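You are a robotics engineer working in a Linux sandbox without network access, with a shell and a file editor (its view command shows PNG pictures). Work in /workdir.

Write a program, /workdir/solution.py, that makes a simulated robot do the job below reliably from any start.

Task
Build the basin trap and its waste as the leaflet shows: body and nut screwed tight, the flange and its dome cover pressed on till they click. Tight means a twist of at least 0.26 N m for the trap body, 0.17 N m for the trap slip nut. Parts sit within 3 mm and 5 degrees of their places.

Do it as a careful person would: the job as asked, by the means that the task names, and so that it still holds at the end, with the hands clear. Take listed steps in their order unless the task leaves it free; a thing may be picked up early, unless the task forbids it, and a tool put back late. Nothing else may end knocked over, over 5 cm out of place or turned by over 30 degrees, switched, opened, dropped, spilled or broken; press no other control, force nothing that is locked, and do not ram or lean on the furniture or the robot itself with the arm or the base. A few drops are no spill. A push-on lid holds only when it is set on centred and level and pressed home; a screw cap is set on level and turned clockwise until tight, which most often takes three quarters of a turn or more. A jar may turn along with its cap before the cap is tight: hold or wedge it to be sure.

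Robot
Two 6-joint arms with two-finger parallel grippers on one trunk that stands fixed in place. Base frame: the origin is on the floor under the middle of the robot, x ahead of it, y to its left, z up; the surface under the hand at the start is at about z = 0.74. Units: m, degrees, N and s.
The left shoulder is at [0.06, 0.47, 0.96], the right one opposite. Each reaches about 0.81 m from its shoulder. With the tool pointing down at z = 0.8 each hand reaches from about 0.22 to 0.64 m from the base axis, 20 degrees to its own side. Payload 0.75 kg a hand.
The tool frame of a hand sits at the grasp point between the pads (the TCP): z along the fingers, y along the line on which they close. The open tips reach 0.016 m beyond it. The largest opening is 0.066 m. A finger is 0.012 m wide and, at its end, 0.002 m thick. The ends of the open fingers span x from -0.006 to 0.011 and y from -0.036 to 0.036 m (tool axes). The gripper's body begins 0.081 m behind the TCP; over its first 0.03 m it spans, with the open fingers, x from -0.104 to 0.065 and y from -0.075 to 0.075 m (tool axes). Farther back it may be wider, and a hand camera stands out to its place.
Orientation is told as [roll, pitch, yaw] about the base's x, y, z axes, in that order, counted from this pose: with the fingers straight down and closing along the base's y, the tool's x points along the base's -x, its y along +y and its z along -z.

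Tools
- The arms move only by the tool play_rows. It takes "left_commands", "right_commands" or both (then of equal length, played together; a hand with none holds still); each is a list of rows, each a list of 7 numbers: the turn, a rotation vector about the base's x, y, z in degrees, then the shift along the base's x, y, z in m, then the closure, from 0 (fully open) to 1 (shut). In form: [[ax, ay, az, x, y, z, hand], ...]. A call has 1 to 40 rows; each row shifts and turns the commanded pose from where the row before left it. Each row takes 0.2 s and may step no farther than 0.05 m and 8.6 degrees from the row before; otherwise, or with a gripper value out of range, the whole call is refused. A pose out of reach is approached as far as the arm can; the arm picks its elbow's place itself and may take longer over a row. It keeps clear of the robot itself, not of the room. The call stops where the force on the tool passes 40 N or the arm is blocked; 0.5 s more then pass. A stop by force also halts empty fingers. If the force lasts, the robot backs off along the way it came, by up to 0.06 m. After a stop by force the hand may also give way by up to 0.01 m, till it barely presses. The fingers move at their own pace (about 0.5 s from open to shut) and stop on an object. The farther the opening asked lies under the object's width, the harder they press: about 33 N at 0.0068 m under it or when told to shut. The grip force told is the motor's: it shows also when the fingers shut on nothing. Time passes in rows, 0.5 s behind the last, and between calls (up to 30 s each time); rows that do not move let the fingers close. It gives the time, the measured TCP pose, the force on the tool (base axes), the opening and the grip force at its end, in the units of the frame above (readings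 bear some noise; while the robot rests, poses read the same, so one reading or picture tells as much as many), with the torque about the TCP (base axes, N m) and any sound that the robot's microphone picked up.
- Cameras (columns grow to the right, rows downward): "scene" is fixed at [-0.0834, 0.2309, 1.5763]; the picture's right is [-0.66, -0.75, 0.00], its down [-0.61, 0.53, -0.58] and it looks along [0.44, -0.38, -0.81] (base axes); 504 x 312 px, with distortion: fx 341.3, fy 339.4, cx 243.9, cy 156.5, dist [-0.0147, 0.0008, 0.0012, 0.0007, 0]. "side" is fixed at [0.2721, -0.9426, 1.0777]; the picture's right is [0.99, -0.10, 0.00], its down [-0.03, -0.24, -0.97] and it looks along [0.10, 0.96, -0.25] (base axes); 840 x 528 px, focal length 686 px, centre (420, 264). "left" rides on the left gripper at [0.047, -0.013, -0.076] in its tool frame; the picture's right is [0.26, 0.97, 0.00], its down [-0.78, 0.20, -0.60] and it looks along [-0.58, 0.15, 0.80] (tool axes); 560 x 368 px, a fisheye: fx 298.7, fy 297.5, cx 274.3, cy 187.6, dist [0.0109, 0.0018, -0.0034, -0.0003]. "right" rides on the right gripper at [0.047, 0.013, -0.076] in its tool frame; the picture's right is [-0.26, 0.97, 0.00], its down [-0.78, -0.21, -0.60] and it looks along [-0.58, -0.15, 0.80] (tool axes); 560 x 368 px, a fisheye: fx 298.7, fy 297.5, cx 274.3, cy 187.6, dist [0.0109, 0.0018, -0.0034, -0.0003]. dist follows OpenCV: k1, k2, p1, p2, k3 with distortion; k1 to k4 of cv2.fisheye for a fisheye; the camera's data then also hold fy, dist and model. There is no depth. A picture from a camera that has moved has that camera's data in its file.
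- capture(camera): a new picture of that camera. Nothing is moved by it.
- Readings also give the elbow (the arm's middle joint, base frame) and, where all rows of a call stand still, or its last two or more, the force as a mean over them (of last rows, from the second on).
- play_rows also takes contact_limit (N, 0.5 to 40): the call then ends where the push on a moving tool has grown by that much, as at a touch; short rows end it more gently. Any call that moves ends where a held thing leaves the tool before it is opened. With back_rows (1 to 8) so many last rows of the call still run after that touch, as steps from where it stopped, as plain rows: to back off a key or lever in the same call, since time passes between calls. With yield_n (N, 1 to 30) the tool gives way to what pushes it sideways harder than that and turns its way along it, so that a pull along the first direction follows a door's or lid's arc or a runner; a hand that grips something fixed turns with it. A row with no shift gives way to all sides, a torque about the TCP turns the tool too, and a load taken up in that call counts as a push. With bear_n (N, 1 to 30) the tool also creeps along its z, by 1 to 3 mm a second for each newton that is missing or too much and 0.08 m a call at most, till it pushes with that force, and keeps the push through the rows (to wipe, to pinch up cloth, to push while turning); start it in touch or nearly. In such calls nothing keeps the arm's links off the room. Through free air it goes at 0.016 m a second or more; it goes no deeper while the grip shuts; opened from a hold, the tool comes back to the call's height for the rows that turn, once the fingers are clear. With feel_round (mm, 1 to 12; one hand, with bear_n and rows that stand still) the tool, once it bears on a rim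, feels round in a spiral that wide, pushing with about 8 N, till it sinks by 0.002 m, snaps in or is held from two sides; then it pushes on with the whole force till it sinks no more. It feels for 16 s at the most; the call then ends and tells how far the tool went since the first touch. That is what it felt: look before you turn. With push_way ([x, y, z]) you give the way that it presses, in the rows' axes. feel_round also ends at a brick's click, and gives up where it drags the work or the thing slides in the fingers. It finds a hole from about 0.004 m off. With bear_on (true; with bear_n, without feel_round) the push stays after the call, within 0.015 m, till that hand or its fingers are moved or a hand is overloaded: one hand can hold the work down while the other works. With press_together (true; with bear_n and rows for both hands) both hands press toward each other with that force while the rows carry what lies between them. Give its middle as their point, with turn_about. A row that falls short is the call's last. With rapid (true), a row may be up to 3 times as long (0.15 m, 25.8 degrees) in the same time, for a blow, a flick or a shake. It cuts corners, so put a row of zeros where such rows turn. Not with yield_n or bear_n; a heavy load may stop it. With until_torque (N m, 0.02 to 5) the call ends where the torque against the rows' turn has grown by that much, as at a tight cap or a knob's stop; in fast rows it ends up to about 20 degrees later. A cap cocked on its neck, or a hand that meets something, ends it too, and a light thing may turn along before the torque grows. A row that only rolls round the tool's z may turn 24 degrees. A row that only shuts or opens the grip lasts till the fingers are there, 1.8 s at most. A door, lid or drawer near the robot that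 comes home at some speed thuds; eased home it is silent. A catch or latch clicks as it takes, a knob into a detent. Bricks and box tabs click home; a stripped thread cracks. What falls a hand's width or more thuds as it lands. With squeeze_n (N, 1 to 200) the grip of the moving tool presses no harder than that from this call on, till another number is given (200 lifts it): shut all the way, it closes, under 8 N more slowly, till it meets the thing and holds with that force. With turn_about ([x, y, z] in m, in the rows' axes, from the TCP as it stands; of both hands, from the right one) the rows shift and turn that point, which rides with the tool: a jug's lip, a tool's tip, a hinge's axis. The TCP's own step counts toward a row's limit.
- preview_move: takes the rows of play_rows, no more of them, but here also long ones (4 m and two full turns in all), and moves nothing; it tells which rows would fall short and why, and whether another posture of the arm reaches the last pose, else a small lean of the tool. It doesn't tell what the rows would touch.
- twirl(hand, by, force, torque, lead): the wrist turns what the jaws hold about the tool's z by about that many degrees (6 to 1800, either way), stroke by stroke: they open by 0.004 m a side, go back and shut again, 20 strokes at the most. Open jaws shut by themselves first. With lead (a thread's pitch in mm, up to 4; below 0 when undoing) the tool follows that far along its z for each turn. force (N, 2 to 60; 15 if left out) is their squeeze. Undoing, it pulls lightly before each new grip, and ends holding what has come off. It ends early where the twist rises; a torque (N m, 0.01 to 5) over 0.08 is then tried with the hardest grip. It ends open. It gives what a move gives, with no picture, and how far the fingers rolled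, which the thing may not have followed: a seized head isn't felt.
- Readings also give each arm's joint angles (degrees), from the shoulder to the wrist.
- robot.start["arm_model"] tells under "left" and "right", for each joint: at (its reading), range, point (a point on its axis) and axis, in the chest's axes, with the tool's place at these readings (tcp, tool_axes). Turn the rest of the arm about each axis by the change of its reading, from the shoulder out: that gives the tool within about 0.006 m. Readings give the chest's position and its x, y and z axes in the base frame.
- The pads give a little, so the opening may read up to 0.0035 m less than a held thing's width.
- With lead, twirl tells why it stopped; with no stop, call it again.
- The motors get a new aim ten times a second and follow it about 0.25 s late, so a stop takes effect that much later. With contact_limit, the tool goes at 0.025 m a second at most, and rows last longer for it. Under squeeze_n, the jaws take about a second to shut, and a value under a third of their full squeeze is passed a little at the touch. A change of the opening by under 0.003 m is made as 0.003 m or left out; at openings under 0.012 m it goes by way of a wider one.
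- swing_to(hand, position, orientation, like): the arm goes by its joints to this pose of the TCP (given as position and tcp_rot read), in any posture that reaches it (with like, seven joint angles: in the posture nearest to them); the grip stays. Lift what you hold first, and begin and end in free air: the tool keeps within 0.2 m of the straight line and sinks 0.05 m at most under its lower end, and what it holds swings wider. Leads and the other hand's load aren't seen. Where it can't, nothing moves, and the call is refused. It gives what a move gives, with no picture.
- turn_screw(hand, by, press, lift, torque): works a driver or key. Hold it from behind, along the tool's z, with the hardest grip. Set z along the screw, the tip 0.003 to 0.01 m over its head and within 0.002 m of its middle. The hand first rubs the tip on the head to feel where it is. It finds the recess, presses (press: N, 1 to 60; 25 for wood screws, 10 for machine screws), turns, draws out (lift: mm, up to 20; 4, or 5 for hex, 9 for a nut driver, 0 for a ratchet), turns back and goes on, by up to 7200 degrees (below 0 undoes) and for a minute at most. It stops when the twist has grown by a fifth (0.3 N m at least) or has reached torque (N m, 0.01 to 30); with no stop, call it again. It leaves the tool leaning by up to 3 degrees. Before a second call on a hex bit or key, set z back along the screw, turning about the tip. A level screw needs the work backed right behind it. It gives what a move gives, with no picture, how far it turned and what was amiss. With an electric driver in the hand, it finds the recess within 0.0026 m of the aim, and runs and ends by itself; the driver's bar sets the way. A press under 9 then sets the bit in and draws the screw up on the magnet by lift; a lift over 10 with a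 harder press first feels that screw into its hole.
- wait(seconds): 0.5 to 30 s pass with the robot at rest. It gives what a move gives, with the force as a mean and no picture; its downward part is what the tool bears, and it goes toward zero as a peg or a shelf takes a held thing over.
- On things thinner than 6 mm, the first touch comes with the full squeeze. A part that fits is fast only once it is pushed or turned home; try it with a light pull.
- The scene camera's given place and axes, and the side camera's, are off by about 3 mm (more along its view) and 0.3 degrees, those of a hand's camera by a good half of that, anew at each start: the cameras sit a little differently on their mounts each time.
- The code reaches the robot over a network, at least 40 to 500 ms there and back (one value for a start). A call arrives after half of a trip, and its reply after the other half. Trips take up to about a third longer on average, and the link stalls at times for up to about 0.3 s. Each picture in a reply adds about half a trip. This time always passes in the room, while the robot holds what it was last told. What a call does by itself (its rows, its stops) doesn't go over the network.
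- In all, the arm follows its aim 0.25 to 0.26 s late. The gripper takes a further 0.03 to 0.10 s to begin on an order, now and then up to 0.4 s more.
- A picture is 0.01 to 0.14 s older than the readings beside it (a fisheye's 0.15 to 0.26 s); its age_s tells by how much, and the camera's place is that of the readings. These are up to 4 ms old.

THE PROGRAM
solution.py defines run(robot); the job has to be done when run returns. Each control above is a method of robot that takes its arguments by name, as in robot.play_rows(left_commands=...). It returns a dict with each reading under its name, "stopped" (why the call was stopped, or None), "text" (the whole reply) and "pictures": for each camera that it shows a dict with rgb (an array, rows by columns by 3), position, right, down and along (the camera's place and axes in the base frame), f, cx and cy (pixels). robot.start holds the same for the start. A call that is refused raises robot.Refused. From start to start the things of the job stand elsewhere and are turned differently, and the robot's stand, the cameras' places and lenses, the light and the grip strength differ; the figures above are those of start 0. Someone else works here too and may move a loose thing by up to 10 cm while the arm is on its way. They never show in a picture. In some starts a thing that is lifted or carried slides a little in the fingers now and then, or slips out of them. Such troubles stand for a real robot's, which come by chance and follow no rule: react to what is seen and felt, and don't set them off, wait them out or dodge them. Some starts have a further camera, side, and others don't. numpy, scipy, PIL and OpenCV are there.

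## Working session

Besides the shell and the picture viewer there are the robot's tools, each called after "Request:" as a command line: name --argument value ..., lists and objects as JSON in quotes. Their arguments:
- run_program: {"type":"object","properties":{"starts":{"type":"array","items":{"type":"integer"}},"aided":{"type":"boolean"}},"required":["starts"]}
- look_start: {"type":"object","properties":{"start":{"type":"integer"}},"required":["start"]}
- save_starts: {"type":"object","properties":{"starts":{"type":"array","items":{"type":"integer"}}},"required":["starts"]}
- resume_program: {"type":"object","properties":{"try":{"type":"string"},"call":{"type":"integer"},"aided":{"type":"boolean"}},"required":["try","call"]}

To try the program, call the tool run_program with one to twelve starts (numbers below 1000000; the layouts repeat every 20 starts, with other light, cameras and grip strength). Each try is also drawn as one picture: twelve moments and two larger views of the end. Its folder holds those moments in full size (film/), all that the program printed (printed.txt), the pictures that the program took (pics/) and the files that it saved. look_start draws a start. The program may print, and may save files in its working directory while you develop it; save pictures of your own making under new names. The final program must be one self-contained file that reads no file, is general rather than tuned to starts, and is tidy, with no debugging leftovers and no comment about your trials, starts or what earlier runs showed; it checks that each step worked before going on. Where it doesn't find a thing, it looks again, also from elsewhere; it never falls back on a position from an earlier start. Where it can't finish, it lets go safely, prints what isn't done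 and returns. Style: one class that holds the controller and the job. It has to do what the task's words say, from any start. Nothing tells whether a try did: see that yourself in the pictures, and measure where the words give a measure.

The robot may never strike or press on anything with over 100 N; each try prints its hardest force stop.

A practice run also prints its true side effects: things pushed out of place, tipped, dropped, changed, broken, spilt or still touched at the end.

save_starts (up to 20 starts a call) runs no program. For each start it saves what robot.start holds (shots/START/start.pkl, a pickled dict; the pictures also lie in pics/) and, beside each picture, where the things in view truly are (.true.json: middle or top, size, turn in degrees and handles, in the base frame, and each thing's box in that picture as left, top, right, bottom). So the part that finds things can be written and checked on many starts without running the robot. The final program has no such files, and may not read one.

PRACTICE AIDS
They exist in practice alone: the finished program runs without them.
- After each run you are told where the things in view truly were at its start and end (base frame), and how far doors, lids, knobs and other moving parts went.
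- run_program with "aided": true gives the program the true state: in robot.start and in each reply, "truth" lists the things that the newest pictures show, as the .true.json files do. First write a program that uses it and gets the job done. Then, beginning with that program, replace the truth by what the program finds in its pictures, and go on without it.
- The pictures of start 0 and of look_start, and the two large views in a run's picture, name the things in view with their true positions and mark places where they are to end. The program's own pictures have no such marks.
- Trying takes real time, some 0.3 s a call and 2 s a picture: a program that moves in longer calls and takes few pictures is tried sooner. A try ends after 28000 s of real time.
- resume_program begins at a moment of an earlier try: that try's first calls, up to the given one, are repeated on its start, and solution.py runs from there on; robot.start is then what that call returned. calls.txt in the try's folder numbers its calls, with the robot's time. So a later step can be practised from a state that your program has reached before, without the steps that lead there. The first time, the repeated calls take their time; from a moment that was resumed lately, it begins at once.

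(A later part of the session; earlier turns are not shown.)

```bash
cd /workdir && cat src/n_planning.py src/p_handling.py src/g_recipes.py
```

```text
    # -------------------------------------------------------------- finding the way

    def other(self, arm):
        return self.arms[arm is self.arms[0]]

    def shoulder(self, arm):
        return carry(base_pose(arm.name, arm.errors), SHOULDER[arm.name])

    def parts_but(self, *but):
        return [part for part in self.parts.values() if not any(part is one for one in but)]

    def cloud(self, arm, q, gap):
        """Points on a hand and its forearm, and the room that each of them needs."""
        tool = self.tool(arm, q)
        elbow = carry(base_pose(arm.name, arm.errors), elbow_at(arm.name, q))
        forearm = np.linspace(elbow, carry(tool, -Z * HAND_LENGTH), 8)
        return np.vstack([hand_points(tool, gap), forearm]), np.r_[HAND_MARGIN, [0.045] * 8]

    def room(self, points, *but):
        """Distance of points from the table and all that lies on it."""
        centre = points.mean(0)
        span = np.linalg.norm(points - centre, axis=1).max() + 0.12
        near = [part for part in self.parts_but(*but) + self.fixtures
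                if np.linalg.norm(part.pose[:3, 3] - centre) < span]
        return np.min([points[:, 2] - floor_under(points) - self.unknown_height,
                       off_leaflet(points, self.leaflet), distance_to(points, near)], 0)

    def margins(self, arm, q, gap, but=(), load=False):
        """The room that each point of a hand, and of its load, has to spare at these joint angles."""
        points, needs = self.cloud(arm, q, gap)
        if load:
            points = np.vstack([points, carry(self.tool(arm, q) @ arm.hold, arm.held.skin)])
            needs = np.r_[needs, np.zeros(len(arm.held.skin))]
        other = self.other(arm)
        theirs, their_needs = self.cloud(other, other.q, other.gap)
        apart, index = cKDTree(theirs).query(points, distance_upper_bound=0.12)
        apart -= np.r_[their_needs, 0][index] + 0.004
        own = off_platform(carry(inverse(base_pose(arm.name, arm.errors)), points))
        return np.min([self.room(points, arm.held, *but), apart, own], 0) - needs

    def clearance(self, arm, q):
        return self.margins(arm, q, arm.gap, load=bool(arm.held)).min()

    def way_up(self, arm, q, rise, back=0.0):
        """Joint angles that raise the tool and back it off, drawing it in as far as the arm's length asks."""
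        tool = shifted(backed(self.tool(arm, q), back), Z * rise)
        wrist = carry(tool, -Z * HAND_LENGTH) - self.shoulder(arm)
        excess = np.linalg.norm(wrist[:2]) - np.sqrt(max(0.598**2 - wrist[2]**2, 0))
        return self.line(arm, q, shifted(tool, -unit(wrist * [1, 1, 0]) * max(excess, 0)), 0.03) if rise + back else []

    def route(self, arm, goal, detours=0):
        """The lowest clear path to joint angles: direct, by way of home or by one of some random
        detours. None if there is none."""
        least = min(self.clearance(arm, arm.q), self.clearance(arm, goal))
        need = min(0.015, 0.7 * least - MM, least - MM) - 0.003 * (detours > 0)
        level = self.tool(arm, goal)[2, 3] - self.tool(arm)[2, 3]
        rises = [(0, 0)] + [(rise + max(level, 0), rise + max(-level, 0)) for rise in (0, 0.04, 0.09, 0.15, 0.22)]
        ends = [(self.way_up(arm, arm.q, first, back), self.way_up(arm, goal, last, back))
                for back in (0, 0.06) for first, last in rises]
        asides = filter(allowed, [end + self.chance.normal(0, 15, 6) for end in [arm.q, goal] * detours])
        for via, (out, into) in product([[], [HOME], *([aside] for aside in asides)], ends):
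            if out is None or into is None:
                continue
            stops = [[arm.q, *out][-1], *via, [goal, *into][-1]]
            over = sum((self.between(arm, a, b) for a, b in zip(stops, stops[1:])), [])
            path = out + over + [goal, *into][::-1][1:]
            if all(self.clearance(arm, q) > need for q in path) and \
                    all(self.clearance(arm, (a + b) / 2) > need for a, b in zip([arm.q, *path], path)):
                return path
        return None

    def travel(self, arm, goal):
        """Go to joint angles round whatever is in the way, swinging by the joints through a straight wrist."""
        if np.abs(goal - arm.q).max() < 1:
            return
        path = self.route(arm, goal) or self.route(arm, goal, 40)
        if path is None:
            raise Setback("found no clear way for the %s hand" % arm.name)
        for bend, stretch in groupby((q for q in path if abs(q[4]) > STRAIGHT_WRIST), lambda q: np.sign(q[4])):
            stretch = list(stretch)
            if bend != np.sign(arm.q[4]):
                self.swing(arm, stretch[0])
            self.steer(arm, stretch)

    def strain(self, q):
        """How awkward a posture is: near a straight elbow or wrist, or a joint's limit."""
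        spare = np.minimum(q - JOINT_LOW, JOINT_HIGH - q).min()
        wrist = max(30 - abs(q[4]), 0) + 10 * (q[4] < 0) + (abs(q[3]) + abs(q[5])) / 40
        return max(50 - q[2], 0) + max(12 - spare, 0) + wrist

    def easiest(self, arm, options, gap, rise=0.0, but=(), wound=False):
        """Of some (cost, tool pose), the one that is least awkward and least crowded, with room
        to back off and to rise; None if none is clear. Wound, the wrist can turn far clockwise."""
        ranked, best = [], None
        for cost, tool in options:
            q = self.joints(arm, tool, HOME)
            near = q is not None and [q, *(self.joints(arm, there, q) for there in
                                           (backed(tool, 0.03), shifted(tool, Z * rise)))]
            if near and all(at is not None for at in near):
                cost += max(map(self.strain, near)) + wound * (MIRROR[arm.name] * q[5] + 160) / 4
                ranked.append(SimpleNamespace(cost=cost, arm=arm, tool=tool, near=near))
        for option in sorted(ranked, key=lambda option: option.cost):
            if best and best.cost < option.cost + 0.5 * best.crowding:
                break
            margins = np.concatenate([self.margins(arm, q, gap, but) for q in option.near[:2]])
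            option.crowding = 300 * np.linalg.norm(np.maximum(0.008 - margins, 0))
            option.cost += option.crowding + 3000 * max(0.002 - margins.min(), 0)
            if margins.min() > -MM and (best is None or option.cost < best.cost):
                best = option
        return best

    def viewpoint(self, arm, target, distance, lean, heading, either_way=False):
        """Joint angles from which a hand sees a point, as nearly as may be from that far, at that
        lean and along that heading; None if it can't see the point at all."""
        options, own = [], bearing(target - self.shoulder(arm))
        sight = arm.mount[:3, :3] @ unit(np.array([0, -0.27, 1]))
        for swing, tip, scale in product(range(-90, 91, 15), (-15, 0, 15, 30, 45, 60), (1, 1.2, 1.5, 1.9)):
            axes = tool_axes(own + swing, tip)
            q = self.joints(arm, pose(target - axes @ (arm.mount[:3, 3] + sight * distance * scale), axes), HOME)
            if q is not None:
                askew = abs(wrap(2 * (own + swing - heading)) / 2 if either_way else wrap(own + swing - heading))
                options.append((40 * scale + abs(tip - lean) / 2 + askew / 3 + self.strain(q) / 4, q))
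        others = [part for part in self.parts.values() if distance_to(target[None], [part])[0] > 0.02]
        for _, q in sorted(options, key=lambda option: option[0])[:120]:
            eye = true_camera(arm, arm.errors, q)[:3, 3]
            if not hidden(target[None], eye, others)[0] and self.clearance(arm, q) > 0.018 and self.route(arm, q):
                return q
        return None

    def park(self, arm):
        self.travel(arm, HOME)
        if arm.adrift:
            self.swing(arm, HOME)

    def park_both(self):
        """Send both hands home, first the one that has a clear way."""
        for arm in sorted(self.arms, key=lambda arm: self.route(arm, HOME) is None):
            self.park(arm)

    # -------------------------------------------------------------- taking and putting

    def plan(self, part, places, most_slant, rise, wound=False):
        """The easiest way to take a part and bring it to one of some (cost, pose); None if there is none."""
        plans, name = [], part.name
        gap, but = opening_for(name), [part] * (name in WALL)
        for arm, slant, side in product(self.arms, range(-most_slant, most_slant + 1, 10),
                                        (-1, 1) if name in WALL else (0,)):
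            tools = [off_floor(part.pose @ grasp(name, around, slant, side)) for around in range(0, 360, 15)]
            take = self.easiest(arm, [(25 * abs(tool[2, 1]), tool) for tool in tools if tool[2, 2] < -0.2],
                                gap, 0.02, but)
            if take:
                take.grasp = inverse(part.pose) @ take.tool
                put = self.easiest(arm, [(cost, off_floor(place @ take.grasp)) for cost, place in places],
                                   gap, rise, [part, *self.stack * (name in WALL)], wound)
                if put:
                    plans.append((take.cost + put.cost + abs(slant) * (0.6 if name in WALL else 0.2), take))
        return min(plans, key=lambda plan: plan[0])[1] if plans else None

    def pick(self, part, take):
        """Take a part as planned and lift it. Tell whether that was done: the plan may not suit
        the part as it is seen from near."""
        arm, how = take.arm, RECIPES[part.name]
        hovers = [self.joints(arm, backed(take.tool, distance), take.near[0]) for distance in (0.06, 0.045)]
        self.travel(arm, next(q for q in [*hovers, take.near[1]] if q is not None))
        self.set_grip(arm, FULL_GAP)
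        shot = self.look(arm)
        if not self.refit(part, [shot], 7):
            raise Setback("the %s is not where it was" % part.name)
        q = self.joints(arm, part.pose @ take.grasp)
        if q is None or self.margins(arm, q, opening_for(part.name), [part] * (part.name in WALL)).min() < -2 * MM:
            return False
        tips_clear = min(part.height - how.grip + how.depth + 6 * MM + 0.02 * np.hypot(*take.grasp[:2, 2]), 0.03)
        self.settle(arm, backed(part.pose @ take.grasp, tips_clear), MM, 2)
        if not self.refit(part, [self.look(arm), shot][:1 + (part.pose[2, 2] < 0.999)], 3):
            raise Setback("the %s has been moved" % part.name)
        self.set_grip(arm, opening_for(part.name))
        self.settle(arm, part.pose @ take.grasp, 0.7 * MM, 4)
        self.close_on(arm, part)
        arm.held, arm.hold, arm.source = part, inverse(self.tool(arm)) @ part.pose, part.pose
        arm.hold[1, 3] += (inverse(take.grasp) - arm.hold)[1] @ [0, 0, how.grip, 1]
        self.steer(arm, self.way_up(arm, arm.q, 0.025) or [take.near[2]])
        self.check_hold(arm, self.look(arm))
        return True

    def close_on(self, arm, part):
        self.set_grip(arm, 0, RECIPES[part.name].squeeze)
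        self.play(arm, [arm.aim] * 3)
        if not grips(arm, part):
            raise Setback("the fingers did not close on the %s as they should" % part.name)

    def let_go(self, arm, gap, distance=0.03):
        """Open the fingers where they are, and draw them back."""
        self.ease(arm)
        arm.held = None
        self.set_grip(arm, gap)
        self.draw_back(arm, distance)

    def draw_back(self, arm, distance):
        self.steer(arm, self.way_up(arm, arm.q, 0, distance) or self.way_up(arm, arm.q, 0, distance / 2) or [arm.q])

    def bring(self, arm, places, rise, wound=False):
        """Take the held part to that far over the easiest of some (cost, pose); return that pose."""
        part = arm.held
        put = self.easiest(arm, [(cost, off_floor(place @ inverse(arm.hold))) for cost, place in places],
                           opening_for(part.name), rise, self.stack * (part.name in WALL), wound)
        if put is None:
            raise Setback("the %s cannot be brought to its place as it is held" % part.name)
        self.travel(arm, put.near[2])
        return put.tool @ arm.hold

    def tool_for(self, arm, foot, axis=Z):
        """The tool's pose that puts the held part's foot at a point, with its axis along a way."""
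        rotation = (self.tool(arm) @ arm.hold)[:3, :3]
        return pose(foot, turn_onto(rotation[:, 2], axis) @ rotation) @ inverse(arm.hold)

    def set_down(self, arm, places):
        """Put the held part on the board, in the easiest of some (cost, pose)."""
        part, place = arm.held, self.bring(arm, places, 0.02)
        self.check_hold(arm, self.look(arm))
        goal = self.tool_for(arm, place[:3, 3], place[:3, 2])
        self.settle(arm, shifted(goal, Z * 0.006), MM, 2)
        self.lower(arm, shifted(goal, -Z * 1.5 * MM), 3)
        self.let_go(arm, opening_for(part.name))
        self.set_grip(arm, FULL_GAP)
        if not self.refit(part, [self.look(arm)], 4):
            raise Setback("the %s did not stay where it was put" % part.name)

    def board_spots(self, margin):
        spots = FIELD[::3, ::3, 0].reshape(-1, 3) * [1, 1, 0]
        return spots[beyond_board(spots) < -margin]

    def reaches(self, spots):
        """How far spots lie from the nearer shoulder and from the farther, as seen from above."""
        return np.sort([np.linalg.norm((spots - self.shoulder(arm))[:, :2], axis=1) for arm in self.arms], 0)

    def off_platform(self, spots):
        return off_platform(carry(inverse(base_pose(HANDS[0], self.arms[0].errors)), spots))

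    def free_spots(self, part, radius):
        """A few empty spots of the board, away from the site and within easy reach, as (cost, spot)."""
        spots = self.board_spots(min(radius, 0.03) + 0.008)
        others = self.parts_but(part) + self.fixtures
        room = np.min([distance_to(spots + Z * height, others) for height in (0.003, 0.03)], 0) - radius
        costs = 300 * np.maximum(self.reaches(spots)[0] - 0.47, 0) + 500 * np.maximum(0.04 - room, 0)
        costs += 500 * np.maximum(0.07 - self.off_platform(spots), 0)
        costs[(room < 0.01) | (np.linalg.norm(spots - self.site, axis=1) < radius + 0.085)] = np.inf
        chosen = []
        while len(chosen) < 5 and costs.min() < np.inf:
            chosen.append((costs.min(), spots[costs.argmin()]))
            costs[np.linalg.norm(spots - chosen[-1][1], axis=1) < 0.05] = np.inf
        return chosen

    def upright_places(self, part):
        radius = np.linalg.norm(part.skin[:, :2], axis=1).max()
        return [(cost, place) for cost, spot in self.free_spots(part, min(radius, 0.04))
                for place in all_round(spot) if self.room(carry(shifted(place, Z * 0.01), part.skin), part).min() > 0.007]

    def lying_places(self, part):
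        """Places for a part to lie with its top toward a shoulder, from where it can be stood up."""
        rotation = part.pose[:3, :3]
        if abs(rotation[2, 2]) > 0.5:
            rotation = turn(X * LYING.get(part.name, 90))
        places = []
        for cost, spot in self.free_spots(part, part.height / 2):
            homeward = min((self.shoulder(arm) - spot for arm in self.arms), key=np.linalg.norm)
            for swing in range(-90, 91, 15):
                yaw = bearing(homeward) - bearing(rotation[:, 2]) + swing
                place = shifted(rested(part, turn(Z * yaw) @ rotation), spot)
                if self.room(carry(shifted(place, Z * 0.01), part.skin), part).min() > 0.005:
                    places.append((cost + abs(swing) / 3, place))
        return places

    def restage(self, part):
        """Stand a part upright on a free spot or, if no hand can, lay it so that one can next time.
        The pipe may have either end up."""
        self.park_both()
        ends = [part.pose] + [part.pose @ pose(Z * part.height, turn(X * 180))] * (part.name == "pipe")
        for places_for, part.pose in product((self.upright_places, self.lying_places), ends):
            places = places_for(part)
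            take = self.plan(part, places, 120, 0.02)
            if take:
                if self.pick(part, take):
                    self.set_down(take.arm, places)
                return
        raise Setback("no hand can take the %s" % part.name)

    def fetch(self, part, places, rise, wound=False):
        """Take a part so that it can go to one of some places, moving it first if need be; return the arm."""
        for _ in range(6):
            self.park_both()
            take = self.plan(part, places, RECIPES[part.name].slant, rise, wound)
            if take is None:
                self.restage(part)
            elif self.pick(part, take):
                return take.arm
        raise Setback("found no way to take the %s" % part.name)


# ------------------------------------------------------------------ how each part is handled

def recipe(onto, squeeze, slant, *millimetres):
    names = ("grip", "depth", "width", "meets", "freed", "seat")
    return SimpleNamespace(onto=onto, squeeze=squeeze, slant=slant, **dict(zip(names, np.array(millimetres) * MM)))


# In the leaflet's order: the part that it goes onto, the squeeze (N), the most that the hand may
# slant against its axis; in mm the height of the grip on it, how far the tips reach past that and
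# its width there; then the height of its foot where it meets the stack, is let go and is home.
RECIPES = {
    "bowl": recipe(None, 20, 40, 28, 8, 56.4, 0, 0, 0),
    "seal": recipe("bowl", 15, 10, 2, 2.5, 3.9, 51, 51.5, 36),
    "body": recipe("bowl", 200, 0, 76, 6, 40.6, 50, 48.5, 40),
    "pipe": recipe("body", 25, 30, 92, 6, 32, 122, 67, 66),
    "washer": recipe("pipe", 15, 20, 5, 2, 3.8, 171, 168, 122),
    "ring": recipe("pipe", 12, 20, 1.5, 3, 40.6, 171, 160, 129),
    "nut": recipe("pipe", 200, 20, 14, 6, 51, 150, 142, 112),
    "flange": recipe("pipe", 25, 20, 44.5, 5, 58.4, 171, 157, 155),
    "basket": recipe("flange", 15, 30, 31, 5, 11.6, 201, 180, 177),
    "dome": recipe("basket", 20, 20, 4.5, 3.5, 51.8, 215, 208.5, 207),
}
# The soft rings are pinched by their wall, at this radius, so that they stay round.
WALL = {"seal": 26.6 * MM, "washer": 18.1 * MM}
# The twist (N m) at which a thread is tight, and the threads' pitch.
TIGHT, PITCH = {"body": 0.26, "nut": 0.17}, 3 * MM
CLICKING = ("flange", "dome")
# The opening with which the fingertips push a part home.
PUSH_GAP = {"seal": 51.5 * MM, "pipe": 27.5 * MM, "washer": 34.5 * MM, "ring": 34.5 * MM,
            "flange": 44 * MM, "basket": 0.0, "dome": 0.0}
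FULL_GAP, TIP, PAD_MIDDLE = 66 * MM, 16 * MM, 3.5 * MM


def slanted(around, slant):
    """Axes of a tool that comes down a part's axis, slanted about the line on which it closes."""
    return turn(Z * around) @ turn(Y * slant) @ FINGERS_DOWN


def grasp(name, around, slant=0, side=0):
    """The tool's pose in a part's frame. A threaded part is held on the axis of the wrist."""
    how, axes = RECIPES[name], slanted(around, slant)
    held_at = [0 if name in TIGHT else PAD_MIDDLE, side * WALL.get(name, 0), TIP - how.depth]
    return pose(Z * how.grip - axes @ held_at, axes)


def opening_for(name):
    return min(RECIPES[name].width + (9 if name in WALL else 16) * MM, FULL_GAP)


def grips(arm, part):
    """Whether the fingers stand as far apart as they do on this part; their pads give a little."""
    return abs(arm.gap - RECIPES[part.name].width + MM) < (2 if part.name in WALL else 4) * MM


def wrist_room(arm):
    """How much farther the wrist can turn clockwise."""
    return 160 - MIRROR[arm.name] * arm.q[5]


def backed(tool, distance):
    return shifted(tool, -tool[:3, 2] * distance)


def off_floor(tool):
    """The tool's pose, raised by a little if its fingertips would reach into what lies flat under a thin part."""
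    tips = carry(tool, FINGER[0, [[1, 3, 0], [2, 3, 0]]])
    return shifted(tool, Z * np.clip(np.max(floor_under(tips) - tips[:, 2]), 0, 0.003))


def all_round(point, rotation=np.eye(3)):
    """A pose at a point, turned every way about the vertical."""
    return [pose(point, turn(Z * yaw) @ rotation) for yaw in range(0, 360, 15)]
```

```bash
cd /workdir && cat src/o_stock.py src/z_run.py build.py exp/job.py exp/t1.py
```

```text
    # -------------------------------------------------------------- keeping track of the parts

    def view(self, arm, *wish):
        """Go to a viewpoint and look; a list of that one shot, or of none if there is no such place."""
        q = self.viewpoint(arm, *wish)
        if q is None:
            return []
        self.travel(arm, q)
        return [self.look(arm)]

    def look_round(self, spots):
        """Shots of some spots by both hands, from above the height of anything that lies about."""
        shots, self.unknown_height = [], 0.115
        try:
            for arm in self.arms:
                for point, swing in spots(MIRROR[arm.name]):
                    swing += self.chance.uniform(-25, 25)
                    shots += self.view(arm, point, 0.27, 10, bearing(point - self.shoulder(arm)) + swing)
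                self.park(arm)
        finally:
            self.unknown_height = 0.0
        return shots

    def take_stock(self, shots=()):
        """Find every part anew. Where one is in doubt, look at its likeliest places again."""
        shots = [*shots, *self.look_round(
            lambda side: [(np.array([x, side * y, 0]), side * swing) for x, y, swing in OVERVIEW])]
        if self.stack:
            self.find_stack_anywhere(shots)
        doubts = self.find_loose_parts(shots)
        if doubts:
            shots += self.look_round(lambda side: [(point, swing) for point in doubts for swing in (-45, 45)
                                                   if side * point[1] < 0.1])
            self.find_loose_parts(shots)
        if self.offered == self.step and self.step not in self.done:
            self.find_offered_part()

    def find_offered_part(self):
        """Unless the present step's part plainly lies loose, look for it on the stack from near."""
        loose, seat = self.parts.get(self.step), RECIPES[self.step].seat
        if loose and loose.worth > 0.2 and self.step not in self.clicked:
            return
        part = self.parts[self.step] = new_part(self.step, pose(self.on_axis(seat + 0.01)))
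        target, shots = self.on_axis(seat + part.height), []
        for arm in self.arms:
            shots += self.view(arm, target, 0.18, 40, bearing(target - self.shoulder(arm)))
            self.park(arm)
        self.find_stack(shots)
        if self.step == "body":
            find_spout(part, shots, self.parts_but(part))
        if self.step in self.clicked:
            self.stack.append(part)
        elif not self.find_on_stack(part, shots):
            del self.parts[self.step]
            self.parts.update({self.step: loose} if loose else {})

    def find_loose_parts(self, shots):
        """Look for each part that is not built in; return the places that are in doubt."""
        hull, vacant = hull_of(shots, self.leaflet)
        self.parts, doubts = {part.name: part for part in self.stack}, []
        for name in ("washer", "ring", "body", "bowl", "nut", "pipe", "basket", "seal", "flange", "dome"):
            if name in self.parts:
                continue
            part, found = new_part(name), self.parts_but()
            free = vacant & (distance_to(FIELD[:, :, 3].reshape(-1, 3), found).reshape(vacant.shape) > 0.008)
            results = find_part(part, shots, hull, free, found)
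            if results and results[0][0] < 0.15:
                doubts.append(carry(results[0][1], Z * part.height / 2))
            if results and results[0][0] > 0.1:
                (part.worth, part.pose), self.parts[name] = results[0], part
        return doubts

    def refit(self, part, shots, shift):
        """Fit a loose part anew within some millimetres of its known place; tell whether it is there."""
        others = self.parts_but(part)
        seek(part, shots, others, sliding(part, shift, 8), 22)
        come_to_rest(part, shots, others)
        return is_seen(part, shots, others)

    def hold_freedom(self, arm, scale):
        """How a held part may lie in the fingers: a pinched ring droops, any part pivots on the pads."""
        part, tool = arm.held, self.tool(arm)
        pivot = carry(tool, [PAD_MIDDLE, 0, TIP - RECIPES[part.name].depth])
        turns = [6 * scale if part.name in WALL else 1.5, 4 * scale, 3 * (part.name == "body")]
        return play_of(part, [2 * scale, 1, 2 * scale], turns, tool[:3, :3], pivot)

    def check_hold(self, arm, shot):
        """See how the held part lies in the fingers now."""
        part, trials = arm.held, []
        if not grips(arm, part):
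            raise Setback("the %s is not in the hand as it should be" % part.name)
        for scale in (1, 2.5, 6):
            part.pose = shot.tool @ arm.hold
            seek(part, [shot], [], self.hold_freedom(arm, scale), int(10 + 8 * scale))
            seek(part, [shot], [], self.hold_freedom(arm, 0.7), 10)
            polish([(part, self.hold_freedom(arm, 0.7))], [shot], [])
            trials.append((agreement(part, [shot], []) - 0.012 * scale, part.pose))
        part.pose = max(trials, key=lambda trial: trial[0])[1]
        arm.hold = inverse(shot.tool) @ part.pose

    def find_stack(self, shots, shift=3):
        """Fit the stack as one within some millimetres of its known place, as the first shot has it.
        The other shots are made to agree with that."""
        whole, others = joined(self.stack), self.parts_but(*self.stack)
        twist = 6 * ("body" in [part.name for part in self.stack])
        for share in (1, 0.3):
            seek(whole, shots, others, play_of(whole, [shift * share] * 2 + [0], [0, 0, twist * share]), 8 + 2 * shift)
        polish([(whole, play_of(whole, [2, 2, 0], [0, 0, twist / 3]))], shots, others, MM)
        move_along(self.stack, whole.pose)
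        return agreement(whole, shots, others)

    def find_stack_anywhere(self, shots):
        """Find the stack, which someone may have moved."""
        self.stack = [part for part in self.stack if part.name in self.done]
        self.parts = {part.name: part for part in self.stack}
        self.square_up()
        whole, trials = joined(self.stack), []
        start = whole.pose
        for x, y in product(np.arange(-5, 6) * 0.02, repeat=2):
            whole.pose = shifted(start, [x, y, 0])
            near = nearest_shots(shots, whole.pose[:3, 3], 4)
            score = seek(whole, near, [], play_of(whole, [11, 11, 0], [0, 0, 0]), 18)
            trials.append((score + 0.02 * (x == y == 0), whole.pose, near))
        _, whole.pose, near = max(trials, key=lambda trial: trial[0])
        move_along(self.stack, whole.pose)
        if "body" in self.done:
            find_spout(self.parts["body"], near, self.parts_but(self.parts["body"]))
        if self.find_stack(near) < 0.05:
            raise Setback("the stack is not to be seen")

    def square_up(self):
        """Think of the built parts as being home, on the bowl's axis."""
        foot = self.stack[0].pose[:3, 3] * [1, 1, 0]
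        for part in self.stack:
            if part.name in self.done:
                part.pose = pose(foot + Z * RECIPES[part.name].seat, turn(Z * bearing(part.pose[:3, 0])))

    def on_axis(self, height):
        """The point at that height on the axis of the part that the present step's part goes onto."""
        base = self.parts[RECIPES[self.step].onto].pose
        return carry(base, Z * (height - base[2, 3]) / base[2, 2])

    def stack_top(self):
        return max(part.pose[2, 3] + part.height for part in self.stack)

    def find_on_stack(self, part, shots):
        """Look for a part along the stack. Count it to the stack if it is there, and tell whether it is."""
        self.stack = [other for other in self.stack if other is not part]
        how, trials, others = RECIPES[part.name], [], self.parts_but(part)
        rotation = turn(Z * bearing(part.pose[:3, 0]))
        for height in np.arange(how.seat, max(how.meets, how.freed) + 4 * MM, 3 * MM):
            part.pose = pose(self.on_axis(height), rotation)
            seek(part, shots, others, play_of(part, [1.5, 1.5, 2], [4, 4, 15 * (part.name == "body")]), 12)
            polish([(part, tumbling(part, 1, 3))], shots, others)
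            trials.append((agreement(part, shots, others), part.pose))
        for _, part.pose in sorted(trials, key=lambda trial: -trial[0])[:4]:
            if is_seen(part, shots, others):
                self.stack.append(part)
                return True
        return False

    def watch(self, arm, height):
        """Have the other hand look at the stack at that height, across this hand's own view."""
        watcher, target = self.other(arm), self.stack[0].pose[:3, 3] + Z * height
        return self.view(watcher, target, 0.16, 50, bearing(self.tool(arm)[:3, 1]), True)

    def inspect(self, arm, part):
        """See with both hands where a part has got to on the stack; return how far it is from home."""
        how = RECIPES[part.name]
        shots = [self.look(arm), *self.watch(arm, how.seat + part.height)]
        self.stack = [other for other in self.stack if other is not part]
        self.find_stack(shots)
        if not self.find_on_stack(part, shots):
            raise Setback("the %s is not on the stack" % part.name)
        rim = carry(part.pose, circle(12) * part.pieces[0].tubes[0, 1])
        return (rim[:, 2].max() + part.pose[2, 3]) / 2 - how.seat


def run(robot):
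    TrapBuilder(robot).build()
"""python build.py [exp.py [checkpoint.pkl]] -> solution.py"""
import sys,glob,base64,zlib
src=''.join(open(f).read() for f in sorted(glob.glob('/workdir/src/*.py')) if len(sys.argv)==1 or 'z_run' not in f)
if len(sys.argv)>1:
    ck=repr(base64.b85encode(zlib.compress(open(sys.argv[2],'rb').read()))) if len(sys.argv)>2 else 'None'
    src+=open('/workdir/dev/harness.py').read()+'\nCHECKPOINT = '+ck+'\n'+open('/workdir/exp/proto.py').read()*('X_' in open(sys.argv[1]).read())+open(sys.argv[1]).read()
compile(src,'solution.py','exec'); open('/workdir/solution.py','w').write(src); print(len(src.split('\n')),'lines')
# traced full job
def fmt(v): return np.round(np.asarray(v) * 1e3, 1).tolist()
def where(p): return '%s at %s tilt %.1f' % (p.name, fmt(p.pose[:3, 3]), angle(p.pose[:3, 2], Z))
def truth_of(n):
    t = TRUTH.get(n)
    return ' | true mid %s tilt %s z %s' % (np.round(true_at(n) * 1e3).tolist(), t['tilt'], np.round((np.array(t['foot_top_z']) - .748) * 1e3).tolist()) if t and 'board' in TRUTH else ''
_is_seen = is_seen
def is_seen(part, shots, others):
    r = _is_seen(part, shots, others); is_seen.last = (round(float(agreement(part, shots, others)), 3), bool(r)); return r
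class T_(TrapBuilder):
    tag = ''
    def say(s, *a): print('[%d %.0fs]' % (s.robot.n, s.reply['time']), *a)
    def mark(s):
        sync()
        for sh in SHOTS[-2:]:
            if s.robot.n - sh['n'] < 3: sh['drawn'] = {n: p.pose.copy() for n, p in s.parts.items()}
    def snap(s, arm):
        sh = TrapBuilder.snap(s, arm); keep(sh, str(s.step), s.robot.png); sh.slim.update(n=s.robot.n, drawn={n: p.pose.copy() for n, p in s.parts.items()}); return sh
    def survey(s):
        r = TrapBuilder.survey(s); sync(); return r
    def take_stock(s, *a):
        TrapBuilder.take_stock(s, *a)
        for p in s.parts.values(): s.say('stock', where(p), truth_of(p.name))
        s.stock_call = s.robot.n
    def find_loose_parts(s, shots):
        s.quiet = True; r = TrapBuilder.find_loose_parts(s, shots); s.quiet = False; s.say('doubts', fmt(r), 'found', len(s.parts)); return r
    def build_in(s, name):
        s.tries = getattr(s, 'tries', 0) + 1; checkpoint(s, '%02d_%s' % (s.tries, name)); s.say('=== STEP', name); TrapBuilder.build_in(s, name)
    def choose_site(s):
        r = TrapBuilder.choose_site(s); s.say('site', fmt(r), 'reach', s.reaches(r[None]).ravel(), 'in way', [p.name for p in s.in_the_way(r)]); return r
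    def plan(s, part, places, *a):
        t = time.process_time(); r = TrapBuilder.plan(s, part, places, *a)
        s.say('plan', part.name, len(places), 'places ->', r and (r.arm.name, 'slant %.0f' % angle(r.grasp[:3, 2], -Z), 'lean %.0f' % angle(r.tool[:3, 2], -Z), 'cost %.0f' % r.cost, r.near[0].round().tolist()), 'cpu %.1f' % (time.process_time() - t)); return r
    def refit(s, part, shots, shift):
        T = part.pose; r = TrapBuilder.refit(s, part, shots, shift); s.mark()
        if not getattr(s, 'quiet', 0): s.say('refit', where(part), 'moved', fmt(step_between(T, part.pose)[:3]), is_seen.last, truth_of(part.name))
        return r
    def close_on(s, arm, part):
        try: TrapBuilder.close_on(s, arm, part)
        finally: s.say('closed gap', fmt(arm.gap))
    def check_hold(s, arm, shot):
        H = arm.hold; TrapBuilder.check_hold(s, arm, shot); s.mark(); d = step_between(H, arm.hold)
        s.say('hold', arm.held.name, 'change', fmt(d[:3]), d[3:].round(1), 'agree %.2f' % agreement(arm.held, [shot], []), 'gap', fmt(arm.gap))
    def bring(s, arm, *a):
        r = TrapBuilder.bring(s, arm, *a); s.say('brought to', fmt(r[:3, 3]), 'q', arm.q.round()); return r
    def find_stack(s, shots, *a):
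        T = s.stack[0].pose; r = TrapBuilder.find_stack(s, shots, *a); s.mark(); s.stack_note = 'stack moved %s agree %.2f' % (fmt((s.stack[0].pose - T)[:2, 3]), r); return r
    def sight(s, arm):
        TrapBuilder.sight(s, arm); s.mark(); p = arm.held; b = s.parts[RECIPES[s.step].onto]
        s.say('sight: off axis', fmt(p.pose[:2, 3] - s.on_axis(p.pose[2, 3])[:2]), 'z', fmt(p.pose[2, 3]), 'tilt', np.degrees(p.pose[:2, 2]).round(1), 'base tilt', np.degrees(b.pose[:2, 2]).round(1), s.stack_note)
    def settle(s, arm, goal, within=.0005, tries=5):
        n = s.robot.n; r = TrapBuilder.settle(s, arm, goal, within, tries)
        if within < .0008: s.say('  settled', fmt(step_between(goal, s.tool(arm))[:3]), 'in', s.robot.n - n)
        return r
    def lower(s, arm, goal, most, *a):
        n = s.robot.n; s.pushed = 0
        try: TrapBuilder.lower(s, arm, goal, most, *a)
        finally: s.say('  lowered: left', fmt(step_between(goal, s.tool(arm))[:3]), 'in', s.robot.n - n, 'push', s.pushed, 'F', s.reply[arm.name + '_ft_force'])
    def steer(s, arm, path, free=True, push=np.zeros(3)):
        s.pushed = -push[2]; TrapBuilder.steer(s, arm, path, free, push)
        if hasattr(s, 'turning'): s.turning.append('%d:%.2f/%.1f/z%.1f' % (-push[2], s.reply[arm.name + '_torque'][2], abs(arm.aim[5] - arm.q[5]), s.tool(arm)[2, 3] * 1e3))
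    def stroke(s, arm, part):
        s.turning = []; q = arm.q[5]
        try: return TrapBuilder.stroke(s, arm, part)
        finally: s.say('stroke', arm.name, 'q5 %.0f..%.0f' % (q, arm.q[5]), ' '.join(s.turning)); del s.turning
    def take_hold(s, part):
        checkpoint(s, 'hold%d' % s.robot.n); r = TrapBuilder.take_hold(s, part); s.mark(); s.say('regrip', where(part), s.stack_note, truth_of(part.name)); return r
    def lift_stack(s, arm, h):
        TrapBuilder.lift_stack(s, arm, h); s.say('lifted', where(s.stack[0]), 'gap', fmt(arm.gap))
    def brace(s, arm):
        TrapBuilder.brace(s, arm); h = s.other(arm); s.say('braced', h.name, h.q.round(), 'lean %.0f' % angle(s.tool(h)[:3, 2], -Z), s.stack_note, truth_of('bowl'), 'F', s.reply[arm.name + '_ft_force'], s.reply[h.name + '_ft_force'])
    def twist(s, arm, n):
        r = TrapBuilder.twist(s, arm, n); s.twists.append('%.0f:%.2f/%.1f%s' % (arm.q[5], r, abs(arm.aim[5] - arm.q[5]), '*' * (n > 1))); return r
    def tighten(s, arm, part):
        s.twists = []
        try: return TrapBuilder.tighten(s, arm, part)
        finally: s.say('tighten', arm.name, ' '.join(s.twists))
    def inspect(s, arm, part):
        try: r = TrapBuilder.inspect(s, arm, part)
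        finally: s.mark(); s.say('inspect', where(part), is_seen.last, s.stack_note, truth_of(part.name))
        s.say('  proud', fmt(r)); return r
    def view(s, arm, *w):
        r = TrapBuilder.view(s, arm, *w)
        if not r: s.say('no viewpoint', arm.name, fmt(w[0]))
        return r
    def dip(s, arm, point, target, depth):
        n = s.robot.n; TrapBuilder.dip(s, arm, point, target, depth); s.say('  dipped in', s.robot.n - n, 'off', fmt(carry(s.tool(arm), point) - target), 'F', s.reply[arm.name + '_ft_force'])
    def route(s, arm, goal, detours=0):
        r = TrapBuilder.route(s, arm, goal, detours)
        if detours: s.say('DETOUR', arm.name, r is not None, arm.q.round(), goal.round())
        return r
    def swing(s, arm, q):
        a = arm.q; TrapBuilder.swing(s, arm, q)
        if s.leaflet is not None: s.say('swing', arm.name, a.round(), q.round(), 'off', (arm.q - q).round(1))
    def work(s):
        s.setbacks = getattr(s, 'setbacks', -1) + 1
        if s.setbacks > MAX_SETBACKS: raise RuntimeError('too many setbacks')
        try:
            if s.resumed: s.resumed = False; return s.carry_on()
            s.from_work = 1; checkpoint(s, 'work%d' % s.setbacks); s.from_work = 0; return TrapBuilder.work(s)
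        except Setback as e:
            s.say('SETBACK', e, [f.name for f in traceback.extract_tb(e.__traceback__) if f.name not in ('steer', 'play')][-7:]); raise
MAX_SETBACKS = 6
def experiment(robot):
    b = builder(robot, T_); b.setbacks = -1; b.resumed = CHECKPOINT is not None and not getattr(b, 'from_work', 0); b.build(); b.say('finished', b.done)
    print('.' * 600); b.say('finished', len(b.done), 'setbacks', b.setbacks)
# traced full job
def fmt(v): return np.round(np.asarray(v) * 1e3, 1).tolist()
def where(p): return '%s at %s tilt %.1f' % (p.name, fmt(p.pose[:3, 3]), angle(p.pose[:3, 2], Z))
def truth_of(n):
    t = TRUTH.get(n)
    return ' | true mid %s tilt %s z %s' % (np.round(true_at(n) * 1e3).tolist(), t['tilt'], np.round((np.array(t['foot_top_z']) - .748) * 1e3).tolist()) if t and 'board' in TRUTH else ''
_is_seen = is_seen
def is_seen(part, shots, others):
    r = _is_seen(part, shots, others); is_seen.last = (round(float(agreement(part, shots, others)), 3), bool(r)); return r
class T_(TrapBuilder):
    tag = ''
    def say(s, *a): print('[%d %.0fs]' % (s.robot.n, s.reply['time']), *a)
    def mark(s):
        sync()
        for sh in SHOTS[-2:]:
            if s.robot.n - sh['n'] < 3: sh['drawn'] = {n: p.pose.copy() for n, p in s.parts.items()}
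    def snap(s, arm):
        sh = TrapBuilder.snap(s, arm); keep(sh, str(s.step), s.robot.png); sh.slim.update(n=s.robot.n, drawn={n: p.pose.copy() for n, p in s.parts.items()}); return sh
    def survey(s):
        r = TrapBuilder.survey(s); sync(); return r
    def take_stock(s, *a):
        TrapBuilder.take_stock(s, *a)
        for p in s.parts.values(): s.say('stock', where(p), truth_of(p.name))
        s.stock_call = s.robot.n
    def find_loose_parts(s, shots):
        s.quiet = True; r = TrapBuilder.find_loose_parts(s, shots); s.quiet = False; s.say('doubts', fmt(r), 'found', len(s.parts)); return r
    def build_in(s, name):
        s.tries = getattr(s, 'tries', 0) + 1; checkpoint(s, '%02d_%s' % (s.tries, name)); s.say('=== STEP', name); TrapBuilder.build_in(s, name)
    def choose_site(s):
        r = TrapBuilder.choose_site(s); s.say('site', fmt(r), 'reach', s.reaches(r[None]).ravel(), 'in way', [p.name for p in s.in_the_way(r)]); return r
    def plan(s, part, places, *a):
        t = time.process_time(); r = TrapBuilder.plan(s, part, places, *a)
        s.say('plan', part.name, len(places), 'places ->', r and (r.arm.name, 'slant %.0f' % angle(r.grasp[:3, 2], -Z), 'lean %.0f' % angle(r.tool[:3, 2], -Z), 'cost %.0f' % r.cost, r.near[0].round().tolist()), 'cpu %.1f' % (time.process_time() - t)); return r
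    def refit(s, part, shots, shift):
        T = part.pose; r = TrapBuilder.refit(s, part, shots, shift); s.mark()
        if not getattr(s, 'quiet', 0): s.say('refit', where(part), 'moved', fmt(step_between(T, part.pose)[:3]), is_seen.last, truth_of(part.name))
        return r
    def close_on(s, arm, part):
        try: TrapBuilder.close_on(s, arm, part)
        finally: s.say('closed gap', fmt(arm.gap))
    def check_hold(s, arm, shot):
        H = arm.hold; TrapBuilder.check_hold(s, arm, shot); s.mark(); d = step_between(H, arm.hold)
        s.say('hold', arm.held.name, 'change', fmt(d[:3]), d[3:].round(1), 'agree %.2f' % agreement(arm.held, [shot], []), 'gap', fmt(arm.gap))
    def bring(s, arm, *a):
        r = TrapBuilder.bring(s, arm, *a); s.say('brought to', fmt(r[:3, 3]), 'q', arm.q.round()); return r
    def find_stack(s, shots, *a):
        T = s.stack[0].pose; r = TrapBuilder.find_stack(s, shots, *a); s.mark(); s.stack_note = 'stack moved %s agree %.2f' % (fmt((s.stack[0].pose - T)[:2, 3]), r); return r
    def sight(s, arm):
        TrapBuilder.sight(s, arm); s.mark(); p = arm.held; b = s.parts[RECIPES[s.step].onto]
        s.say('sight: off axis', fmt(p.pose[:2, 3] - s.on_axis(p.pose[2, 3])[:2]), 'z', fmt(p.pose[2, 3]), 'tilt', np.degrees(p.pose[:2, 2]).round(1), 'base tilt', np.degrees(b.pose[:2, 2]).round(1), s.stack_note)
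    def settle(s, arm, goal, within=.0005, tries=5):
        n = s.robot.n; r = TrapBuilder.settle(s, arm, goal, within, tries)
        if within < .0008: s.say('  settled', fmt(step_between(goal, s.tool(arm))[:3]), 'in', s.robot.n - n)
        return r
    def lower(s, arm, goal, most, *a):
        n = s.robot.n; s.pushed = 0
        try: TrapBuilder.lower(s, arm, goal, most, *a)
        finally: s.say('  lowered: left', fmt(step_between(goal, s.tool(arm))[:3]), 'in', s.robot.n - n, 'push', s.pushed, 'F', s.reply[arm.name + '_ft_force'])
    def steer(s, arm, path, free=True, push=np.zeros(3)):
        s.pushed = -push[2]; TrapBuilder.steer(s, arm, path, free, push)
        if hasattr(s, 'turning'): s.turning.append('%d:%.2f/%.1f/z%.1f' % (-push[2], s.reply[arm.name + '_torque'][2], abs(arm.aim[5] - arm.q[5]), s.tool(arm)[2, 3] * 1e3))
    def stroke(s, arm, part):
        s.turning = []; q = arm.q[5]
        try: return TrapBuilder.stroke(s, arm, part)
        finally: s.say('stroke', arm.name, 'q5 %.0f..%.0f' % (q, arm.q[5]), ' '.join(s.turning)); del s.turning
    def take_hold(s, part):
        checkpoint(s, 'hold%d' % s.robot.n); r = TrapBuilder.take_hold(s, part); s.mark(); s.say('regrip', where(part), s.stack_note, truth_of(part.name)); return r
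    def lift_stack(s, arm, h):
        TrapBuilder.lift_stack(s, arm, h); s.say('lifted', where(s.stack[0]), 'gap', fmt(arm.gap))
    def brace(s, arm):
        TrapBuilder.brace(s, arm); h = s.other(arm); s.say('braced', h.name, h.q.round(), 'lean %.0f' % angle(s.tool(h)[:3, 2], -Z), s.stack_note, truth_of('bowl'), 'F', s.reply[arm.name + '_ft_force'], s.reply[h.name + '_ft_force'])
    def twist(s, arm, n):
        r = TrapBuilder.twist(s, arm, n); s.twists.append('%.0f:%.2f/%.1f%s' % (arm.q[5], r, abs(arm.aim[5] - arm.q[5]), '*' * (n > 1))); return r
    def tighten(s, arm, part):
        s.twists = []
        try: return TrapBuilder.tighten(s, arm, part)
        finally: s.say('tighten', arm.name, ' '.join(s.twists))
    def inspect(s, arm, part):
        try: r = TrapBuilder.inspect(s, arm, part)
        finally: s.mark(); s.say('inspect', where(part), is_seen.last, s.stack_note, truth_of(part.name))
        s.say('  proud', fmt(r)); return r
    def view(s, arm, *w):
        r = TrapBuilder.view(s, arm, *w)
        if not r: s.say('no viewpoint', arm.name, fmt(w[0]))
        return r
    def dip(s, arm, point, target, depth):
        n = s.robot.n; TrapBuilder.dip(s, arm, point, target, depth); s.say('  dipped in', s.robot.n - n, 'off', fmt(carry(s.tool(arm), point) - target), 'F', s.reply[arm.name + '_ft_force'])
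    def route(s, arm, goal, detours=0):
        r = TrapBuilder.route(s, arm, goal, detours)
        if detours: s.say('DETOUR', arm.name, r is not None, arm.q.round(), goal.round())
        return r
    def swing(s, arm, q):
        a = arm.q; TrapBuilder.swing(s, arm, q)
        if s.leaflet is not None: s.say('swing', arm.name, a.round(), q.round(), 'off', (arm.q - q).round(1))
    def work(s):
        s.setbacks = getattr(s, 'setbacks', -1) + 1
        if s.setbacks > MAX_SETBACKS: raise RuntimeError('too many setbacks')
        try:
            if s.resumed: s.resumed = False; return s.carry_on()
            s.from_work = 1; checkpoint(s, 'work%d' % s.setbacks); s.from_work = 0; return TrapBuilder.work(s)
        except Setback as e:
            s.say('SETBACK', e, [f.name for f in traceback.extract_tb(e.__traceback__) if f.name not in ('steer', 'play')][-7:]); raise
MAX_SETBACKS = 6

def experiment(robot):
    b = builder(robot, T_); part = b.parts['nut']
    arm = b.take_hold(part); b.brace(arm); h = b.other(arm); side = MIRROR[arm.name]
    def yaws():
        for a in b.arms: b.robot.capture(camera=a.name)
        return ' '.join('%s %s' % (n, TRUTH[n]['yaw']) for n in ('nut', 'body', 'bowl')) + ' z %s' % TRUTH['nut']['foot_top_z'][0]
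    def step(d, show):
        b.play(arm, [arm.aim + np.eye(6)[5] * side * d] * 2); t = b.reply[arm.name + '_torque'][2]
        if show: print('%.1f T %.2f / %.2f gap %.1f' % (arm.q[5], t, b.reply[h.name + '_torque'][2], arm.gap * 1e3), yaws())
        return t
    print('start', arm.q[5], yaws())
    while step(4, False) < 0.13 and wrist_room(arm) > 80: pass
    for k in range(26):
        t = step(2, True)
        if t > 0.5: break
    b.ease(arm); print('eased', yaws())
    for k in range(3): step(1, True)
    print('back')
    for k in range(14): step(-1.5, True)
    print('.' * 1000)
```

```bash
cd /workdir && ls runs | tail -20 && ls runs/038*/ | head -50 && grep -n "tighten\|stroke\|braced\|SETBACK\|regrip" runs/038*/printed.txt | cut -c1-700
```

```text
029_start39
030_start40
030_start47
031_start41
032_start40
032_start47
033_start20
033_start21
034_start21
035_start20
035_start21
036_start42
036_start44
036_start45
036_start49
036_start54
036_start60
037_start45
038_start45
039_start45
calls.txt
ck_06_body.pkl
ck_07_pipe.pkl
ck_08_washer.pkl
ck_09_ring.pkl
ck_10_nut.pkl
ck_11_flange.pkl
ck_12_flange.pkl
ck_13_flange.pkl
ck_14_basket.pkl
ck_15_dome.pkl
ck_hold386.pkl
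ck_hold406.pkl
ck_hold426.pkl
ck_hold693.pkl
ck_hold713.pkl
ck_hold733.pkl
ck_hold750.pkl
ck_work1.pkl
ck_work2.pkl
film
film.png
log.pkl
pics
printed.txt
shots.pkl
solution.py
29:[383 912s] stroke right q5 -157..158 18:-0.01/0.0/z134.3 18:0.03/0.0/z133.8 18:0.03/0.1/z133.3 18:0.01/0.2/z133.1 18:0.03/0.2/z132.6 18:0.08/0.0/z132.1 18:0.06/0.3/z131.9
33:[396 943s] regrip body at [-108.9, -83.0, 46.4] tilt 0.3 stack moved [-0.6, 1.2] agree 0.17  | true mid [-119.0, -73.0, 88.0] tilt 0 z [47.0, 129.0]
34:[403 962s] stroke left q5 156..-160 18:0.05/0.1/z134.2 18:0.01/0.1/z134.0 18:0.04/0.1/z133.5 18:0.00/0.3/z133.1 18:0.02/0.1/z132.6 18:0.03/0.0/z132.1 18:0.03/0.1/z131.8
38:[416 987s] regrip body at [-109.1, -82.7, 44.1] tilt 0.1 stack moved [0.2, 0.4] agree 0.18  | true mid [-122.0, -83.0, 85.0] tilt 0 z [44.0, 126.0]
39:[423 1005s] stroke left q5 155..-159 18:0.01/0.1/z129.3 18:0.07/0.5/z128.9 18:0.05/0.2/z128.6 18:0.01/0.1/z128.1 18:0.05/0.3/z128.0 18:0.03/0.1/z127.3 18:0.06/0.2/z126.7
43:[434 1027s] regrip body at [-110.1, -81.0, 41.4] tilt 0.4 stack moved [-1.1, 1.5] agree 0.19  | true mid [-119.0, -91.0, 82.0] tilt 0 z [41.0, 123.0]
47:[445 1050s] braced right [  40.   54.   85.   89.   82. -136.] lean 80 stack moved [-0.1, -2.0] agree 0.25  | true mid [-112.0, -81.0, 80.0] tilt 0 z [55.0, 105.0] F [-0.2, -0.4, -1.2] [0.3, 0.4, -1.0]
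49:[515 1141s] tighten left 153:0.06/0.8 150:0.02/0.8 147:0.07/0.6 144:0.07/1.0 140:0.07/0.4 138:0.07/1.1 135:0.03/0.6 132:0.07/0.7 129:0.05/0.8 126:0.04/0.8 123:0.07/0.7 120:0.05/0.9 117:0.07/0.9 114:0.05/1.1 111:0.05/0.5 108:0.02/0.9 105:0.07/1.1 102:0.08/0.8 99:0.08/0.9 96:0.07/0.6 93:0.05/0.9 89:0.04/0.4 87:0.02/0.7 84:0.05/0.8 81:0.10/0.8 78:0.08/1.0 75:0.08/0.7 72:0.06/0.9 69:0.02/0.7 66:0.03/0.8 62:0.06/0.4 59:0.03/0.4 57:0.05/0.7 54:0.02/0.6 51:0.07/0.6 48:0.07/0.7 45:0.04/0.7 42:0.04/0.6 39:0.05/0.6 36:0.06/0.5 33:0.06/0.6 30:0.06/0.8 27:0.04/0.5 24:0.08/0.9 21:0.07/0.5 18:0.05/0.5 15:0.07/0.8 11:0.09/0.4 9:0.00/0.6 6:0.14/0.6 4:0.49/2.2 4:0.45/2.0*
131:[703 1519s] regrip nut at [-111.0, -82.4, 120.8] tilt 1.3 stack moved [0.3, 0.8] agree 0.12  | true mid [-111.0, -82.0, 133.0] tilt 0 z [121.0, 145.0]
132:[710 1538s] stroke left q5 156..-159 18:-0.01/0.2/z145.0 18:0.03/0.2/z144.7 18:0.02/0.2/z144.0 18:0.00/0.0/z143.6 18:0.03/0.2/z143.3 18:0.01/0.2/z142.9 18:0.04/0.4/z142.3
136:[723 1563s] regrip nut at [-111.9, -80.9, 118.1] tilt 1.0 stack moved [-0.8, 1.5] agree 0.12  | true mid [-113.0, -81.0, 130.0] tilt 0 z [118.0, 143.0]
137:[730 1582s] stroke left q5 156..-159 18:0.05/0.7/z141.6 18:-0.01/0.4/z141.2 18:0.03/0.5/z140.8 18:0.00/0.0/z140.2 18:-0.03/0.1/z139.8 18:0.03/0.0/z139.4 18:0.05/0.5/z139.0
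141:[740 1603s] regrip nut at [-112.4, -79.9, 115.9] tilt 0.8 stack moved [-0.4, 0.9] agree 0.13  | true mid [-113.0, -79.0, 128.0] tilt 0 z [116.0, 140.0]
142:[747 1622s] stroke left q5 155..-159 18:0.00/0.6/z138.0 18:0.04/0.5/z137.5 18:0.08/0.4/z137.1 18:0.03/0.0/z136.5 18:0.05/0.2/z136.1 18:0.02/0.3/z135.8 18:0.04/0.5/z135.1
146:[759 1645s] regrip nut at [-113.4, -78.2, 113.1] tilt 0.7 stack moved [-0.9, 1.8] agree 0.13  | true mid [-113.0, -78.0, 125.0] tilt 0 z [113.0, 138.0]
150:[768 1664s] braced right [  41.   54.   85.   89.   82. -136.] lean 80 stack moved [1.7, -3.1] agree 0.18  | true mid [-113.0, -78.0, 81.0] tilt 0 z [56.0, 106.0] F [0.7, 1.9, -2.6] [-1.5, -0.5, 0.7]
152:[851 1763s] tighten left 153:0.08/0.6 150:0.09/0.7 147:0.07/0.9 144:0.07/0.5 141:0.06/0.7 138:0.06/0.8 135:0.04/0.8 132:0.03/0.6 129:0.06/1.0 126:0.04/0.6 123:0.02/0.8 120:0.07/0.8 117:0.10/0.8 114:0.06/0.8 111:0.02/0.8 108:0.04/0.8 105:0.08/0.8 102:0.07/0.4 99:0.09/1.0 96:0.03/0.5 93:0.04/1.0 90:0.04/0.6 87:0.04/0.6 84:0.07/0.5 81:0.07/0.7 78:0.09/0.9 75:0.06/0.7 72:0.05/0.7 69:0.07/0.7 66:0.08/0.8 63:0.04/0.6 60:0.02/0.6 57:0.06/0.6 54:0.01/0.6 50:0.04/0.3 48:0.04/0.5 45:0.04/0.5 42:0.04/0.4 39:0.05/0.8 36:0.09/0.3 33:0.08/0.5 30:0.13/0.8 27:0.17/0.9 24:0.20/0.8 21:0.21/1.3 18:0.23/1.1 16:0.27/1.4 13:0.31/1.3 12:0.25/1.0* 10:0.36/1.6 9:0.29/1.2* 6:0.35/1.2 6:0.30/0.9* 2:0.07/0.2 -0:0.0
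162:[870 1814s] SETBACK the arm was stopped: stopped in row 1 (right hand): the held thing left the tool; the commanded pose is now the measured one ['build_in', 'mount', 'fetch', 'pick', 'close_on', 'close_on', 'set_grip']
184:[911 1922s] SETBACK the fingers did not close on the flange as they should ['build_in', 'build_in', 'mount', 'fetch', 'pick', 'close_on', 'close_on']
```

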